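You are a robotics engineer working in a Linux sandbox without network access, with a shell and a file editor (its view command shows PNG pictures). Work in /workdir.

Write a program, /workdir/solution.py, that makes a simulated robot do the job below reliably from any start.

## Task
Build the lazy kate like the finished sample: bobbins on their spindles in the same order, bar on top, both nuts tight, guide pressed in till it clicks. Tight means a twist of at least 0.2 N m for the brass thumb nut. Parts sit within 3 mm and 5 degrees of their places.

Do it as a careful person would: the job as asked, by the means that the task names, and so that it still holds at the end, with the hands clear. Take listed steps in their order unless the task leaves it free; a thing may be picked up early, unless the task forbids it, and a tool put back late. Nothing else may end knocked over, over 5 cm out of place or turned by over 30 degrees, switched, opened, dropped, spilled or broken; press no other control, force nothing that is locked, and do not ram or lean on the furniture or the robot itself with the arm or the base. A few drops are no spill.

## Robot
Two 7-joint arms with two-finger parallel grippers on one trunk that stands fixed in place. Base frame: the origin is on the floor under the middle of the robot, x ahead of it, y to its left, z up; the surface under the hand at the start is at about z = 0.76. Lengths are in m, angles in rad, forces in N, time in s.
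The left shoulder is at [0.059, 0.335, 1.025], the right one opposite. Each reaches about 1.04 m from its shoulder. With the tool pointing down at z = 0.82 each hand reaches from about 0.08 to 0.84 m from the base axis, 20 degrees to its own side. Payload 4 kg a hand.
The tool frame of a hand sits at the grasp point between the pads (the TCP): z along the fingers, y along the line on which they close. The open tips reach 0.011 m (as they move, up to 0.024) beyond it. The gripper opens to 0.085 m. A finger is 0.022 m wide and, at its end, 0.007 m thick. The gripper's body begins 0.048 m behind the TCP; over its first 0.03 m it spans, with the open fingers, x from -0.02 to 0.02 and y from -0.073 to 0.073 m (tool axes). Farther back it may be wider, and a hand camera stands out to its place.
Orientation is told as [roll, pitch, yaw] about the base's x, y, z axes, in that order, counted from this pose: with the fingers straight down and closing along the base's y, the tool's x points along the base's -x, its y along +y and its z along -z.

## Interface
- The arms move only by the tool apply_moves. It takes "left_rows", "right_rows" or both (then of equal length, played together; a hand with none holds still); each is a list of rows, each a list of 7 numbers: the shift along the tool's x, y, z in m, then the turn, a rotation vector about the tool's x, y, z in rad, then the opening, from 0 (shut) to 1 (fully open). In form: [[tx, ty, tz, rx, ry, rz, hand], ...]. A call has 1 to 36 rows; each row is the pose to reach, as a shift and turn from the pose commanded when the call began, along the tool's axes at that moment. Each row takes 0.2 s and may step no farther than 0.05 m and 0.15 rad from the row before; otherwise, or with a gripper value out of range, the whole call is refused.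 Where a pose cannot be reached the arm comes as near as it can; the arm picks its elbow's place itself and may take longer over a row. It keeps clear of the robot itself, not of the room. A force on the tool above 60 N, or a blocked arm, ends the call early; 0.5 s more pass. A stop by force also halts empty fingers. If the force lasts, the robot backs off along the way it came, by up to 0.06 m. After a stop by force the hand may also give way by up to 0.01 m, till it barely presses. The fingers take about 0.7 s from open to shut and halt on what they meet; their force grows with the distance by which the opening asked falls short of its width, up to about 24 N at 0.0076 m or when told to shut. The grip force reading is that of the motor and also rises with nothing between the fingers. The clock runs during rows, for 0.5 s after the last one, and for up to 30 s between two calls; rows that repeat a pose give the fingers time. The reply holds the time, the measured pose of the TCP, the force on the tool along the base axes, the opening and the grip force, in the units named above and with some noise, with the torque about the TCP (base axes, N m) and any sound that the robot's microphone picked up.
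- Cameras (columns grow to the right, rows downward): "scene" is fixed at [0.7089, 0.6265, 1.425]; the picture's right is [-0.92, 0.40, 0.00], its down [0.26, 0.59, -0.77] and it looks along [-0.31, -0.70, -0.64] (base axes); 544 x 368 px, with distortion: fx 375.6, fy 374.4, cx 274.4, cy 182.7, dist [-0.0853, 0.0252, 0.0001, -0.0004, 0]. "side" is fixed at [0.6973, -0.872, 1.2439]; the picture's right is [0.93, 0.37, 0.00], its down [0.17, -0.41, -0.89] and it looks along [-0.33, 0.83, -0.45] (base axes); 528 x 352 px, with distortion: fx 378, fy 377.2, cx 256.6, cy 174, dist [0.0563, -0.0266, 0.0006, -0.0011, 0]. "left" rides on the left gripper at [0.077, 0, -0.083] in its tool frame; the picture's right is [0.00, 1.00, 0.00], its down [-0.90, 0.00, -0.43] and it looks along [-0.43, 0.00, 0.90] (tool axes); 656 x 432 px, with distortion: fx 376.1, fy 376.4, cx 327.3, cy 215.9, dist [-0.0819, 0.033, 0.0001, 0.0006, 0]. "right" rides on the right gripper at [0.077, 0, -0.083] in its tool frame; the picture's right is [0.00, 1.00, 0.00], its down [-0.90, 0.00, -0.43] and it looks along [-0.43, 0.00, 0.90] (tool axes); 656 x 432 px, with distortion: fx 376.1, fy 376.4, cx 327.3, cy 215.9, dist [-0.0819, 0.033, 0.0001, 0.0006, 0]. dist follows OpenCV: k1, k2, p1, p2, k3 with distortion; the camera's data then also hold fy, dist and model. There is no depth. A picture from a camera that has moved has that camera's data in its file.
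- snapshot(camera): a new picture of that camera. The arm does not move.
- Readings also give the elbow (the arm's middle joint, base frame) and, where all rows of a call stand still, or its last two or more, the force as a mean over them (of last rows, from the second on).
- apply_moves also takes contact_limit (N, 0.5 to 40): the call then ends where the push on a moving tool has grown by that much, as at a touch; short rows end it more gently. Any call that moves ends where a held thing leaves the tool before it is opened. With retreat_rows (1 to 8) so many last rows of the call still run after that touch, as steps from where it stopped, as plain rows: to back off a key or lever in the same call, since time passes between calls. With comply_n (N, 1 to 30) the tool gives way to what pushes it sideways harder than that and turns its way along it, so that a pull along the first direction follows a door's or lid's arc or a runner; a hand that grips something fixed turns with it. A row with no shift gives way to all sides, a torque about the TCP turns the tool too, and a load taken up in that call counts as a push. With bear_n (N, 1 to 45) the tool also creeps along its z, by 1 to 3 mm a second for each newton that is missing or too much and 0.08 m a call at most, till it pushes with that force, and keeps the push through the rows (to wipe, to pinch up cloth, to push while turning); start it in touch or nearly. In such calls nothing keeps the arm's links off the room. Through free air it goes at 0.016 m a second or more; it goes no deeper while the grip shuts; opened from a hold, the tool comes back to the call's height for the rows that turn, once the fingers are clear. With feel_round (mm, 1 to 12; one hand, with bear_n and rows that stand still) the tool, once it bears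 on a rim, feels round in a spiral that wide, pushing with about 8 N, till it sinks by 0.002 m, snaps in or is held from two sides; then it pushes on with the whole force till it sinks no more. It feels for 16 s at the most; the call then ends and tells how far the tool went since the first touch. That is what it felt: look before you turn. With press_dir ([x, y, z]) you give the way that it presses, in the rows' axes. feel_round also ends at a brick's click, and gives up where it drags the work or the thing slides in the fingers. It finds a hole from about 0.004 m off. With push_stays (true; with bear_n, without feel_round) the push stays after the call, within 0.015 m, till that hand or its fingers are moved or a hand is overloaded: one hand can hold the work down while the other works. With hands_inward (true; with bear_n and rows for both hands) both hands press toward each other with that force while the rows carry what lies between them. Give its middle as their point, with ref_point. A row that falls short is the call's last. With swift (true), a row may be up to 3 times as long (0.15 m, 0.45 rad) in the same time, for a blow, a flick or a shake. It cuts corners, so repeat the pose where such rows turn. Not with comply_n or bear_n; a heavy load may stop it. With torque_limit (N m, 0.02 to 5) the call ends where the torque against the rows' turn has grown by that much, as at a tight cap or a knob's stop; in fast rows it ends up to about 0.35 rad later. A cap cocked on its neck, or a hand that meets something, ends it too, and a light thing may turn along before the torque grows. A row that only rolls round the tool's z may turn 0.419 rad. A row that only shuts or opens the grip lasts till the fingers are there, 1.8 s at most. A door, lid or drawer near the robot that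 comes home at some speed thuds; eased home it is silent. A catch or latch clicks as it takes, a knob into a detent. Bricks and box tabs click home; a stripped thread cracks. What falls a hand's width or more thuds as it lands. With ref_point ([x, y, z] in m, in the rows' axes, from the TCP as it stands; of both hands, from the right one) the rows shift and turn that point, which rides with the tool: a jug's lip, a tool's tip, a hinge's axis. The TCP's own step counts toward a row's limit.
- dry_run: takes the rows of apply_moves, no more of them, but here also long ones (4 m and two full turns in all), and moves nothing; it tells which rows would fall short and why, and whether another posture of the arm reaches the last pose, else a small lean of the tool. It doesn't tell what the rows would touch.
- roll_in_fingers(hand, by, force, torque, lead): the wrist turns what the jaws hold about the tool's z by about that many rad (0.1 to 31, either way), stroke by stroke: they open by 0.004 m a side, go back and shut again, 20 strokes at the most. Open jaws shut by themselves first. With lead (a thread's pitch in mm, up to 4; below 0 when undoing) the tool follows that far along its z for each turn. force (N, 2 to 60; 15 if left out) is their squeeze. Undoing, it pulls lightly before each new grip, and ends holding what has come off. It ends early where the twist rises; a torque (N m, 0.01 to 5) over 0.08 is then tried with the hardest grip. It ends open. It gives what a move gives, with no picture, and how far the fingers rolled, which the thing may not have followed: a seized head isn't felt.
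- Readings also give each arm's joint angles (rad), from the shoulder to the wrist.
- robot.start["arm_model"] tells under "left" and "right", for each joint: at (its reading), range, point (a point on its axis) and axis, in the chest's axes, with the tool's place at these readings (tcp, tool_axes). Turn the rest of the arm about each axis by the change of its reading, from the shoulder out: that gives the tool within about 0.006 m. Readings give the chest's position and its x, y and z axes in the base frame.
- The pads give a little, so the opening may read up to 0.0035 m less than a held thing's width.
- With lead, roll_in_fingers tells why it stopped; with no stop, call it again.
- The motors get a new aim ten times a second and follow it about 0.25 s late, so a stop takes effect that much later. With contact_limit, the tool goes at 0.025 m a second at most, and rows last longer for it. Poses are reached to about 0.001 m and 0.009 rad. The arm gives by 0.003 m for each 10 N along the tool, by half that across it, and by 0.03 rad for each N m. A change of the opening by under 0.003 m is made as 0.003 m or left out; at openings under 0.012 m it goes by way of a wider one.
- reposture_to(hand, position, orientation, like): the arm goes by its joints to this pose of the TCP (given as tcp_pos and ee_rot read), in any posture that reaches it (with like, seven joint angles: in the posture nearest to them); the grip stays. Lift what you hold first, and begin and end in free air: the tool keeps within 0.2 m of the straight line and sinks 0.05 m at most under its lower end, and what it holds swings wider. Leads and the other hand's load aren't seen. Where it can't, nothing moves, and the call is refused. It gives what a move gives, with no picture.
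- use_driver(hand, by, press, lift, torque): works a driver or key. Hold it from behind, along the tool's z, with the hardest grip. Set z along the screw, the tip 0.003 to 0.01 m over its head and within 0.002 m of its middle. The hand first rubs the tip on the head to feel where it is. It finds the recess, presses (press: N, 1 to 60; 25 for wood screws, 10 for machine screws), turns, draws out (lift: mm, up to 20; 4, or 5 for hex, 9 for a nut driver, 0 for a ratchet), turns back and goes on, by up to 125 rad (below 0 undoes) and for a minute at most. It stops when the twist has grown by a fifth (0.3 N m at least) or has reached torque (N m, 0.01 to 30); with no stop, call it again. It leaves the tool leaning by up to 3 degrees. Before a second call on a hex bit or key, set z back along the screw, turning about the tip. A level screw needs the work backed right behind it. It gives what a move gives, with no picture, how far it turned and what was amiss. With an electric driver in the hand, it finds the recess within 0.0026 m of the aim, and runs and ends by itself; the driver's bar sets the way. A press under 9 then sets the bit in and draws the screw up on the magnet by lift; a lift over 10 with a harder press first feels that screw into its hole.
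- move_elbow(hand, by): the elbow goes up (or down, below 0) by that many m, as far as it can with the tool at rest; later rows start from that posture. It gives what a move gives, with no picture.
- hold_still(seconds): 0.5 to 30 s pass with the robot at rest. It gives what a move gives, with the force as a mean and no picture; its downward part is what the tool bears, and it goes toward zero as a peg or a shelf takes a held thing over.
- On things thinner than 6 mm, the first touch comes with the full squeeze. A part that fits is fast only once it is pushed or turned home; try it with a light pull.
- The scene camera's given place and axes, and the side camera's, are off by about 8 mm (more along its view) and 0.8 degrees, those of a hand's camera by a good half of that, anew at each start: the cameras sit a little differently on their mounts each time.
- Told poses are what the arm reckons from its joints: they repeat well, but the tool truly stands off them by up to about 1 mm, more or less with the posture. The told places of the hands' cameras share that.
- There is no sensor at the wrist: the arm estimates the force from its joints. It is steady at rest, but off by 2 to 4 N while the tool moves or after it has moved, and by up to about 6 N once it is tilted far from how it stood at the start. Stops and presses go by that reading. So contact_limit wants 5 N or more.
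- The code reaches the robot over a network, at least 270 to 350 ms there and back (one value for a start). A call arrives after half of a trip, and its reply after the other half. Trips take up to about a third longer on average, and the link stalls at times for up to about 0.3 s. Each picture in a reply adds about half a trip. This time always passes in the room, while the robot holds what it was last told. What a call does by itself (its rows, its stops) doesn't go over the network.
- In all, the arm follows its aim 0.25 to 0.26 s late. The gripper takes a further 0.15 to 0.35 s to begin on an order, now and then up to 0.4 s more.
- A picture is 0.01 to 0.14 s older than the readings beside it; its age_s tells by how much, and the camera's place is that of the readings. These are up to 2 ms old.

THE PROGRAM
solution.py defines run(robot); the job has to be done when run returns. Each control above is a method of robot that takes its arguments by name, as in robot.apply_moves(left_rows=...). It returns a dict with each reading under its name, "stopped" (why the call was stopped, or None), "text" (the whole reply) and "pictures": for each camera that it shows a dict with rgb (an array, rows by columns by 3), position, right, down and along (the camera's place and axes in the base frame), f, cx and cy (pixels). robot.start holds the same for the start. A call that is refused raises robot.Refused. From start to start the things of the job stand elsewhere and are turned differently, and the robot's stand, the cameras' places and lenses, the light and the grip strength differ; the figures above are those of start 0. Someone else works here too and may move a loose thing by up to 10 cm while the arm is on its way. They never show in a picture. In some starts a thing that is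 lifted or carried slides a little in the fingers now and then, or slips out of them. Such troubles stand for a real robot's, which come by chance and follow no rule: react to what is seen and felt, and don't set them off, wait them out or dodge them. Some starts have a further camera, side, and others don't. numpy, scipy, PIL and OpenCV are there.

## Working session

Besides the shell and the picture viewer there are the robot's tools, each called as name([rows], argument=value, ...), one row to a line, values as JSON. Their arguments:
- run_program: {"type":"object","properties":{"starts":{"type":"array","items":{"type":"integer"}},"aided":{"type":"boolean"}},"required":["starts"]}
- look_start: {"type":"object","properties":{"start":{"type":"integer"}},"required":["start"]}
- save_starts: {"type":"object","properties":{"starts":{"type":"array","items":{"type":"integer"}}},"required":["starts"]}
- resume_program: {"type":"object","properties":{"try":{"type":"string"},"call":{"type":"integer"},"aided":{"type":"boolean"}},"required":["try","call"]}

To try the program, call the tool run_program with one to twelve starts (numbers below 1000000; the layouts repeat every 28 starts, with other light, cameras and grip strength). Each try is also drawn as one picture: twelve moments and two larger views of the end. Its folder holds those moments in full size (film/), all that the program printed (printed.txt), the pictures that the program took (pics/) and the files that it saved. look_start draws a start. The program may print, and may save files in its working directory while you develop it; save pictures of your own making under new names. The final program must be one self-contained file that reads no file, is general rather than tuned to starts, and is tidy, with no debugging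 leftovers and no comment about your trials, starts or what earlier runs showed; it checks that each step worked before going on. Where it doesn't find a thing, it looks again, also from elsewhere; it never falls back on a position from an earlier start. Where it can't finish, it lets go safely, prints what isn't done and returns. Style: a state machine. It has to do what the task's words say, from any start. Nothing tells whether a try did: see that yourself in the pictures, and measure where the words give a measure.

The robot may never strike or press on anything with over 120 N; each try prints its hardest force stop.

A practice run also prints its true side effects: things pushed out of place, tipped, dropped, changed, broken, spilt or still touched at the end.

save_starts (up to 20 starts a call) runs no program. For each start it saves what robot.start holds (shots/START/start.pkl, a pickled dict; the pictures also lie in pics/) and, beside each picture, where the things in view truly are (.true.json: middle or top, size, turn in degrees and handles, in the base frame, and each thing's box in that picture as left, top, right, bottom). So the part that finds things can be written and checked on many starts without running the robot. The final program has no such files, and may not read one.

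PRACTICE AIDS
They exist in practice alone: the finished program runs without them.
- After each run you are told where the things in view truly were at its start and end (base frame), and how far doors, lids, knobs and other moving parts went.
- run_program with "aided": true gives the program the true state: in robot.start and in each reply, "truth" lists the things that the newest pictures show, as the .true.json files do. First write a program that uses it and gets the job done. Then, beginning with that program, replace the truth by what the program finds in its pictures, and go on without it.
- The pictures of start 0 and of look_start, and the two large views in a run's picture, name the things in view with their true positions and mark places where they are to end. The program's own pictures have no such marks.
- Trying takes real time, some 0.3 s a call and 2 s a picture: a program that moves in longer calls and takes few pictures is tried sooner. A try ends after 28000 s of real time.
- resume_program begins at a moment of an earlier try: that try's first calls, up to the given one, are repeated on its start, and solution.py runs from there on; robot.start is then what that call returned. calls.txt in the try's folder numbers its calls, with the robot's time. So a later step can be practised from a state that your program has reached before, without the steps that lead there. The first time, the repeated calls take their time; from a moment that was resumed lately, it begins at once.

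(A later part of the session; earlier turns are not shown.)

View /workdir/tmp/montage3_044.png

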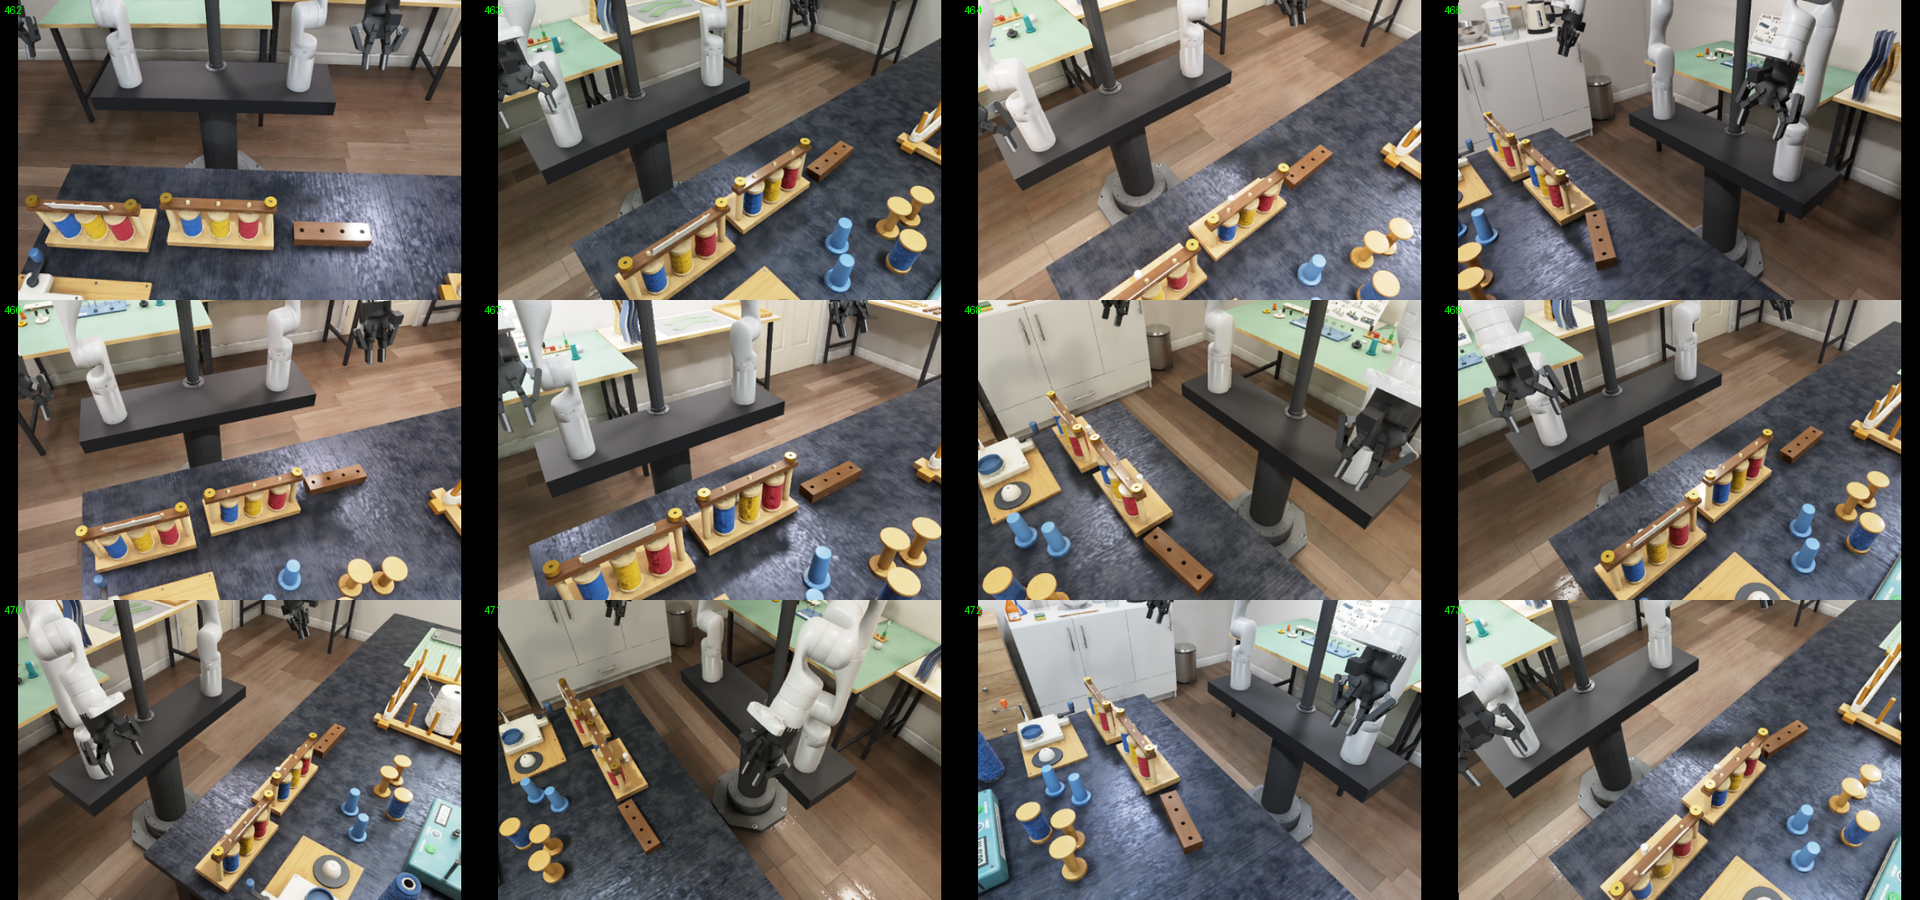

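View /workdir/tmp/montage4_044.png

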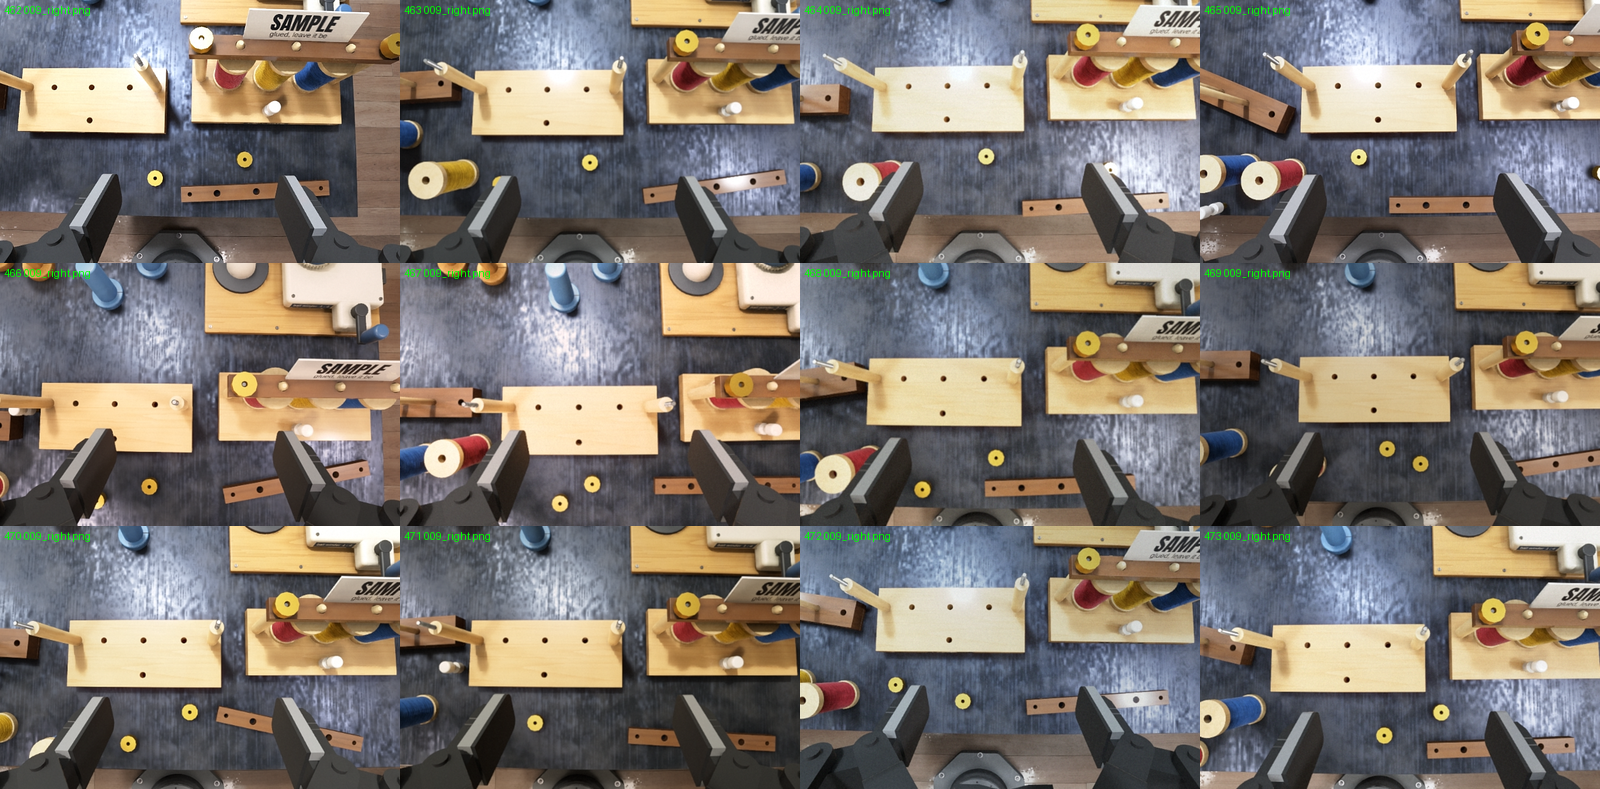

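run_program(starts=[282,285,287,351,360,362,368])

```text
start 282: the program ran to its end; ended at 1466 s after 622 calls; force stops 0; side effects: none; picture: runs/045_start282/film.png
truly, at the start (base frame, m): wooden spindle middle [0.698, 0.366, 0.84], turned -91.0 degrees; red bobbin middle [0.685, 0.492, 0.809], turned -81.0 degrees; wooden spindle middle [0.697, 0.316, 0.84], turned -91.0 degrees; yellow bobbin middle [0.607, 0.407, 0.809], turned -159.0 degrees; wooden spindle middle [0.695, 0.266, 0.84], turned -91.0 degrees; blue bobbin middle [0.615, 0.303, 0.809], turned 33.0 degrees; top bar middle [0.624, -0.298, 0.767], turned -74.0 degrees; brass thumb nut middle [0.624, 0.076, 0.768], turned -155.0 degrees; brass thumb nut middle [0.665, -0.078, 0.768], turned -176.0 degrees; white thread guide middle [0.617, 0.148, 0.788], turned -87.0 degrees; spindle stand middle [0.696, 0.291, 0.776], turned -91.0 degrees
truly, at the end (base frame, m): wooden spindle middle [0.785, -0.027, 0.843], turned -90.0 degrees; red bobbin middle [0.783, 0.109, 0.838], turned -151.0 degrees; wooden spindle middle [0.784, 0.041, 0.843], turned -84.0 degrees; yellow bobbin middle [0.784, 0.042, 0.838], turned 160.0 degrees; wooden spindle middle [0.783, 0.108, 0.843], turned -76.0 degrees; blue bobbin middle [0.785, -0.027, 0.838], turned 33.0 degrees; top bar middle [0.784, 0.04, 0.904], turned -89.0 degrees; brass thumb nut middle [0.785, -0.074, 0.919], turned -177.0 degrees; brass thumb nut middle [0.783, 0.155, 0.919], turned 158.0 degrees; white thread guide middle [0.726, 0.04, 0.801], turned -92.0 degrees; spindle stand middle [0.695, 0.291, 0.776], turned -91.0 degrees
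truly, parts that move: ball winder crank turns from 0 (shut) to 360 (open) degrees: 0 at the start, 0 to 0 on the way, 0 at the end; ball winder chuck turns from 0 (shut) to 360 (open) degrees: 0 at the start, 0 to 0 on the way, 0 at the end
The lazy kate is built

start 285: the program ran to its end; ended at 1338 s after 578 calls; force stops 0; side effects: none; picture: runs/045_start285/film.png
truly, at the start (base frame, m): wooden spindle middle [0.645, 0.367, 0.84], turned -69.0 degrees; red bobbin middle [0.539, 0.188, 0.809], turned 43.0 degrees; wooden spindle middle [0.662, 0.321, 0.84], turned -69.0 degrees; yellow bobbin middle [0.53, 0.361, 0.809], turned 62.0 degrees; wooden spindle middle [0.68, 0.274, 0.84], turned -69.0 degrees; blue bobbin middle [0.629, 0.449, 0.809], turned -146.0 degrees; top bar middle [0.566, -0.224, 0.767], turned -90.0 degrees; brass thumb nut middle [0.558, 0.015, 0.768], turned -63.0 degrees; brass thumb nut middle [0.502, -0.005, 0.768], turned -72.0 degrees; white thread guide middle [0.494, 0.452, 0.788], turned 172.0 degrees; spindle stand middle [0.671, 0.297, 0.776], turned -69.0 degrees; finished sample kate middle [0.683, -0.265, 0.854], turned -90.0 degrees; lazy kate base middle [0.664, 0.04, 0.842], turned -90.0 degrees
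truly, at the end (base frame, m): wooden spindle middle [0.685, -0.028, 0.843], turned -124.0 degrees; red bobbin middle [0.686, 0.108, 0.838], turned 54.0 degrees; wooden spindle middle [0.685, 0.04, 0.843], turned -76.0 degrees; yellow bobbin middle [0.685, 0.04, 0.838], turned 32.0 degrees; wooden spindle middle [0.685, 0.108, 0.843], turned -11.0 degrees; blue bobbin middle [0.686, -0.028, 0.838], turned 132.0 degrees; top bar middle [0.686, 0.04, 0.904], turned -90.0 degrees; brass thumb nut middle [0.685, 0.155, 0.919], turned -86.0 degrees; brass thumb nut middle [0.685, -0.075, 0.919], turned -95.0 degrees; white thread guide middle [0.627, 0.04, 0.801], turned 70.0 degrees; finished sample kate middle [0.683, -0.265, 0.854], turned -90.0 degrees; spindle stand middle [0.671, 0.296, 0.776], turned -69.0 degrees
truly, parts that move: ball winder crank turns from 0 (shut) to 360 (open) degrees: 0 at the start, 0 to 0 on the way, 0 at the end; ball winder chuck turns from 0 (shut) to 360 (open) degrees: 0 at the start, 0 to 0 on the way, 0 at the end; ball winder guide arm turns from 0 (shut) to 75 (open) degrees: 0 at the start, 0 to 0 on the way, 0 at the end
The lazy kate is built

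start 287: the program ran to its end; ended at 1422 s after 627 calls; force stops 0; side effects: none; picture: runs/045_start287/film.png
truly, at the start (base frame, m): wooden spindle middle [0.749, 0.276, 0.84], turned -95.0 degrees; red bobbin middle [0.57, 0.072, 0.809], turned 88.0 degrees; wooden spindle middle [0.745, 0.226, 0.84], turned -95.0 degrees; yellow bobbin middle [0.627, 0.371, 0.809], turned -19.0 degrees; wooden spindle middle [0.74, 0.176, 0.84], turned -95.0 degrees; blue bobbin middle [0.584, 0.208, 0.809], turned -158.0 degrees; top bar middle [0.557, -0.29, 0.767], turned -93.0 degrees; brass thumb nut middle [0.619, -0.026, 0.768], turned -22.0 degrees; brass thumb nut middle [0.621, -0.347, 0.768], turned 20.0 degrees; white thread guide middle [0.66, 0.131, 0.788], turned 24.0 degrees; spindle stand middle [0.743, 0.201, 0.776], turned -95.0 degrees; finished sample kate middle [0.733, -0.365, 0.854], turned -90.0 degrees; lazy kate base middle [0.713, -0.06, 0.842], turned -90.0 degrees
truly, at the end (base frame, m): wooden spindle middle [0.734, -0.127, 0.843], turned -86.0 degrees; red bobbin middle [0.733, 0.008, 0.838], turned 95.0 degrees; wooden spindle middle [0.733, -0.06, 0.843], turned -91.0 degrees; yellow bobbin middle [0.734, -0.06, 0.838], turned -73.0 degrees; wooden spindle middle [0.733, 0.009, 0.843], turned -59.0 degrees; blue bobbin middle [0.733, -0.128, 0.838], turned -118.0 degrees; top bar middle [0.734, -0.059, 0.904], turned -90.0 degrees; brass thumb nut middle [0.733, 0.055, 0.919], turned -43.0 degrees; brass thumb nut middle [0.734, -0.175, 0.919], turned -8.0 degrees; white thread guide middle [0.675, -0.06, 0.801], turned 27.0 degrees; finished sample kate middle [0.733, -0.365, 0.854], turned -90.0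 degrees
truly, parts that move: ball winder crank turns from 0 (shut) to 360 (open) degrees: 0 at the start, 0 to 0 on the way, 0 at the end; ball winder chuck turns from 0 (shut) to 360 (open) degrees: 0 at the start, 0 to 0 on the way, 0 at the end
right bobbin: the part is not where it was
The lazy kate is built

start 351: the program ran to its end; ended at 1433 s after 578 calls; force stops 0; side effects: none; picture: runs/045_start351/film.png
truly, at the start (base frame, m): wooden spindle middle [0.74, 0.33, 0.84], turned -87.0 degrees; red bobbin middle [0.564, 0.46, 0.809], turned -112.0 degrees; wooden spindle middle [0.742, 0.28, 0.84], turned -87.0 degrees; yellow bobbin middle [0.587, 0.146, 0.809], turned 67.0 degrees; wooden spindle middle [0.745, 0.23, 0.84], turned -87.0 degrees; blue bobbin middle [0.659, 0.258, 0.809], turned -8.0 degrees; top bar middle [0.566, -0.306, 0.767], turned -83.0 degrees; brass thumb nut middle [0.571, 0.073, 0.768], turned 128.0 degrees; brass thumb nut middle [0.61, -0.084, 0.768], turned 103.0 degrees; white thread guide middle [0.633, 0.421, 0.788], turned -157.0 degrees; spindle stand middle [0.744, 0.255, 0.776], turned -87.0 degrees; lazy kate base middle [0.713, -0.01, 0.842], turned -90.0 degrees; finished sample kate middle [0.733, -0.315, 0.854], turned -90.0 degrees
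truly, at the end (base frame, m): wooden spindle middle [0.734, -0.078, 0.843], turned -90.0 degrees; red bobbin middle [0.733, 0.058, 0.838], turned -160.0 degrees; wooden spindle middle [0.734, -0.01, 0.843], turned -86.0 degrees; yellow bobbin middle [0.735, -0.01, 0.838], turned 61.0 degrees; wooden spindle middle [0.734, 0.058, 0.843], turned -48.0 degrees; blue bobbin middle [0.735, -0.078, 0.838], turned -53.0 degrees; top bar middle [0.735, -0.01, 0.904], turned -90.0 degrees; brass thumb nut middle [0.734, -0.125, 0.919], turned 98.0 degrees; brass thumb nut middle [0.734, 0.105, 0.919], turned 77.0 degrees; white thread guide middle [0.676, -0.01, 0.801], turned -164.0 degrees; finished sample kate middle [0.733, -0.315, 0.854], turned -90.0 degrees
truly, parts that move: ball winder crank turns from 0 (shut) to 360 (open) degrees: 0 at the start, 0 to 0 on the way, 0 at the end; ball winder chuck turns from 0 (shut) to 360 (open) degrees: 0 at the start, 0 to 0 on the way, 0 at the end
The lazy kate is built

start 360: the program ran to its end; ended at 1633 s after 669 calls; force stops 0; side effects: none; picture: runs/045_start360/film.png
truly, at the start (base frame, m): wooden spindle middle [0.748, 0.33, 0.84], turned -99.0 degrees; red bobbin middle [0.578, 0.19, 0.809], turned 110.0 degrees; wooden spindle middle [0.74, 0.281, 0.84], turned -99.0 degrees; yellow bobbin middle [0.598, 0.277, 0.809], turned 110.0 degrees; wooden spindle middle [0.733, 0.231, 0.84], turned -99.0 degrees; blue bobbin middle [0.738, 0.441, 0.809], turned 47.0 degrees; top bar middle [0.57, -0.275, 0.767], turned -86.0 degrees; brass thumb nut middle [0.598, 0.088, 0.768], turned -55.0 degrees; brass thumb nut middle [0.571, -0.033, 0.768], turned 59.0 degrees;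 white thread guide middle [0.761, 0.159, 0.788], turned 106.0 degrees; lazy kate base middle [0.713, -0.01, 0.842], turned -90.0 degrees; finished sample kate middle [0.733, -0.315, 0.854], turned -90.0 degrees
truly, at the end (base frame, m): wooden spindle middle [0.734, 0.058, 0.843], turned -79.0 degrees; red bobbin middle [0.734, 0.058, 0.838], turned 67.0 degrees; wooden spindle middle [0.734, -0.01, 0.843], turned -156.0 degrees; yellow bobbin middle [0.733, -0.01, 0.838], turned 126.0 degrees; wooden spindle middle [0.733, -0.079, 0.843], turned -158.0 degrees; blue bobbin middle [0.734, -0.078, 0.838], turned -17.0 degrees; top bar middle [0.734, -0.01, 0.904], turned -90.0 degrees; brass thumb nut middle [0.734, 0.105, 0.919], turned -76.0 degrees; brass thumb nut middle [0.733, -0.125, 0.919], turned 38.0 degrees; white thread guide middle [0.676, -0.01, 0.801], turned 121.0 degrees; finished sample kate middle [0.733, -0.315, 0.854], turned -90.0 degrees
truly, parts that move: ball winder crank turns from 0 (shut) to 360 (open) degrees: 0 at the start, 0 to 0 on the way, 0 at the end; ball winder chuck turns from 0 (shut) to 360 (open) degrees: 0 at the start, 0 to 0 on the way, 0 at the end
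middle bobbin: the part is not in the fingers as it was taken
The lazy kate is built

start 362: the program ran to its end; ended at 1480 s after 626 calls; force stops 0; side effects: none; picture: runs/045_start362/film.png
truly, at the start (base frame, m): wooden spindle middle [0.69, 0.38, 0.84], turned -75.0 degrees; red bobbin middle [0.603, 0.159, 0.809], turned 103.0 degrees; wooden spindle middle [0.703, 0.331, 0.84], turned -75.0 degrees; yellow bobbin middle [0.583, 0.445, 0.809], turned -75.0 degrees; wooden spindle middle [0.716, 0.283, 0.84], turned -75.0 degrees; blue bobbin middle [0.569, 0.337, 0.809], turned 157.0 degrees; top bar middle [0.58, -0.055, 0.767], turned 85.0 degrees; brass thumb nut middle [0.596, -0.318, 0.768], turned 15.0 degrees; brass thumb nut middle [0.547, -0.269, 0.768], turned 167.0 degrees; white thread guide middle [0.62, 0.22, 0.788], turned -147.0 degrees; finished sample kate middle [0.733, -0.265, 0.854], turned -90.0 degrees; lazy kate base middle [0.714, 0.04, 0.842], turned -90.0 degrees; spindle stand middle [0.709, 0.307, 0.776], turned -75.0 degrees; ball winder crank middle [0.86, -0.37, 0.823], turned to 0.0 degrees (shut 0.0, open 360.0)
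truly, at the end (base frame, m): wooden spindle middle [0.732, -0.028, 0.843], turned -88.0 degrees; red bobbin middle [0.733, 0.107, 0.838], turned 89.0 degrees; wooden spindle middle [0.732, 0.04, 0.843], turned -77.0 degrees; yellow bobbin middle [0.732, 0.039, 0.838], turned -134.0 degrees; wooden spindle middle [0.733, 0.108, 0.843], turned -57.0 degrees; blue bobbin middle [0.732, -0.029, 0.838], turned 67.0 degrees; top bar middle [0.733, 0.039, 0.904], turned 90.0 degrees; brass thumb nut middle [0.732, -0.075, 0.919], turned -9.0 degrees; brass thumb nut middle [0.733, 0.155, 0.919], turned 142.0 degrees; white thread guide middle [0.674, 0.04, 0.801], turned -148.0 degrees; spindle stand middle [0.709, 0.307, 0.776], turned -75.0 degrees
truly, parts that move: ball winder crank turns from 0 (shut) to 360 (open) degrees: 0 at the start, 0 to 0 on the way, 0 at the end; ball winder chuck turns from 0 (shut) to 360 (open) degrees: 0 at the start, 0 to 0 on the way, 0 at the end; ball winder guide arm turns from 0 (shut) to 75 (open) degrees: 0 at the start, 0 to 0 on the way, 0 at the end
The lazy kate is built

start 368: the program ran to its end; ended at 1654 s after 726 calls; force stops 0; side effects: none; picture: runs/045_start368/film.png
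truly, at the start (base frame, m): wooden spindle middle [0.639, 0.293, 0.84], turned -95.0 degrees; red bobbin middle [0.466, 0.095, 0.809], turned -68.0 degrees; wooden spindle middle [0.635, 0.243, 0.84], turned -95.0 degrees; yellow bobbin middle [0.443, 0.304, 0.809], turned -64.0 degrees; wooden spindle middle [0.631, 0.193, 0.84], turned -95.0 degrees; blue bobbin middle [0.523, 0.224, 0.809], turned -86.0 degrees; top bar middle [0.486, -0.373, 0.767], turned 74.0 degrees; brass thumb nut middle [0.509, -0.114, 0.768], turned -127.0 degrees; brass thumb nut middle [0.516, -0.205, 0.768], turned -56.0 degrees; white thread guide middle [0.663, 0.213, 0.804], turned 89.0 degrees; lazy kate base middle [0.613, -0.06, 0.842], turned -90.0 degrees; spindle stand middle [0.633, 0.218, 0.776], turned -95.0 degrees; finished sample kate middle [0.633, -0.365, 0.854], turned -90.0 degrees; ball winder core middle [0.84, -0.03, 0.807], turned -90.0 degrees; ball winder crank middle [0.76, -0.47, 0.823], turned to 0.0 degrees (shut 0.0, open 360.0)
truly, at the end (base frame, m): wooden spindle middle [0.635, -0.128, 0.843], turned -99.0 degrees; red bobbin middle [0.635, 0.008, 0.838], turned -59.0 degrees; wooden spindle middle [0.635, 0.008, 0.843], turned -60.0 degrees; yellow bobbin middle [0.635, -0.06, 0.838], turned -65.0 degrees; wooden spindle middle [0.634, -0.06, 0.843], turned -102.0 degrees; blue bobbin middle [0.635, -0.127, 0.838], turned -115.0 degrees; top bar middle [0.634, -0.06, 0.904], turned 90.0 degrees; brass thumb nut middle [0.634, -0.175, 0.919], turned -142.0 degrees; brass thumb nut middle [0.635, 0.055, 0.919], turned -76.0 degrees; white thread guide middle [0.577, -0.06, 0.801], turned 115.0 degrees; finished sample kate middle [0.633,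 -0.365, 0.854], turned -90.0 degrees; ball winder crank middle [0.76, -0.47, 0.823], turned to 0.0 degrees (shut 0.0, open 360.0); spindle stand middle [0.632, 0.218, 0.776], turned -95.0 degrees
truly, parts that move: ball winder crank turns from 0 (shut) to 360 (open) degrees: 0 at the start, 0 to 0 on the way, 0 at the end; ball winder chuck turns from 0 (shut) to 360 (open) degrees: 0 at the start, 0 to 0 on the way, 0 at the end; ball winder guide arm turns from 0 (shut) to 75 (open) degrees: 0 at the start, 0 to 0 on the way, 0 at the end
right bobbin: the part is not where it was
thread guide: there is no clear way for the left hand
The lazy kate is built
```

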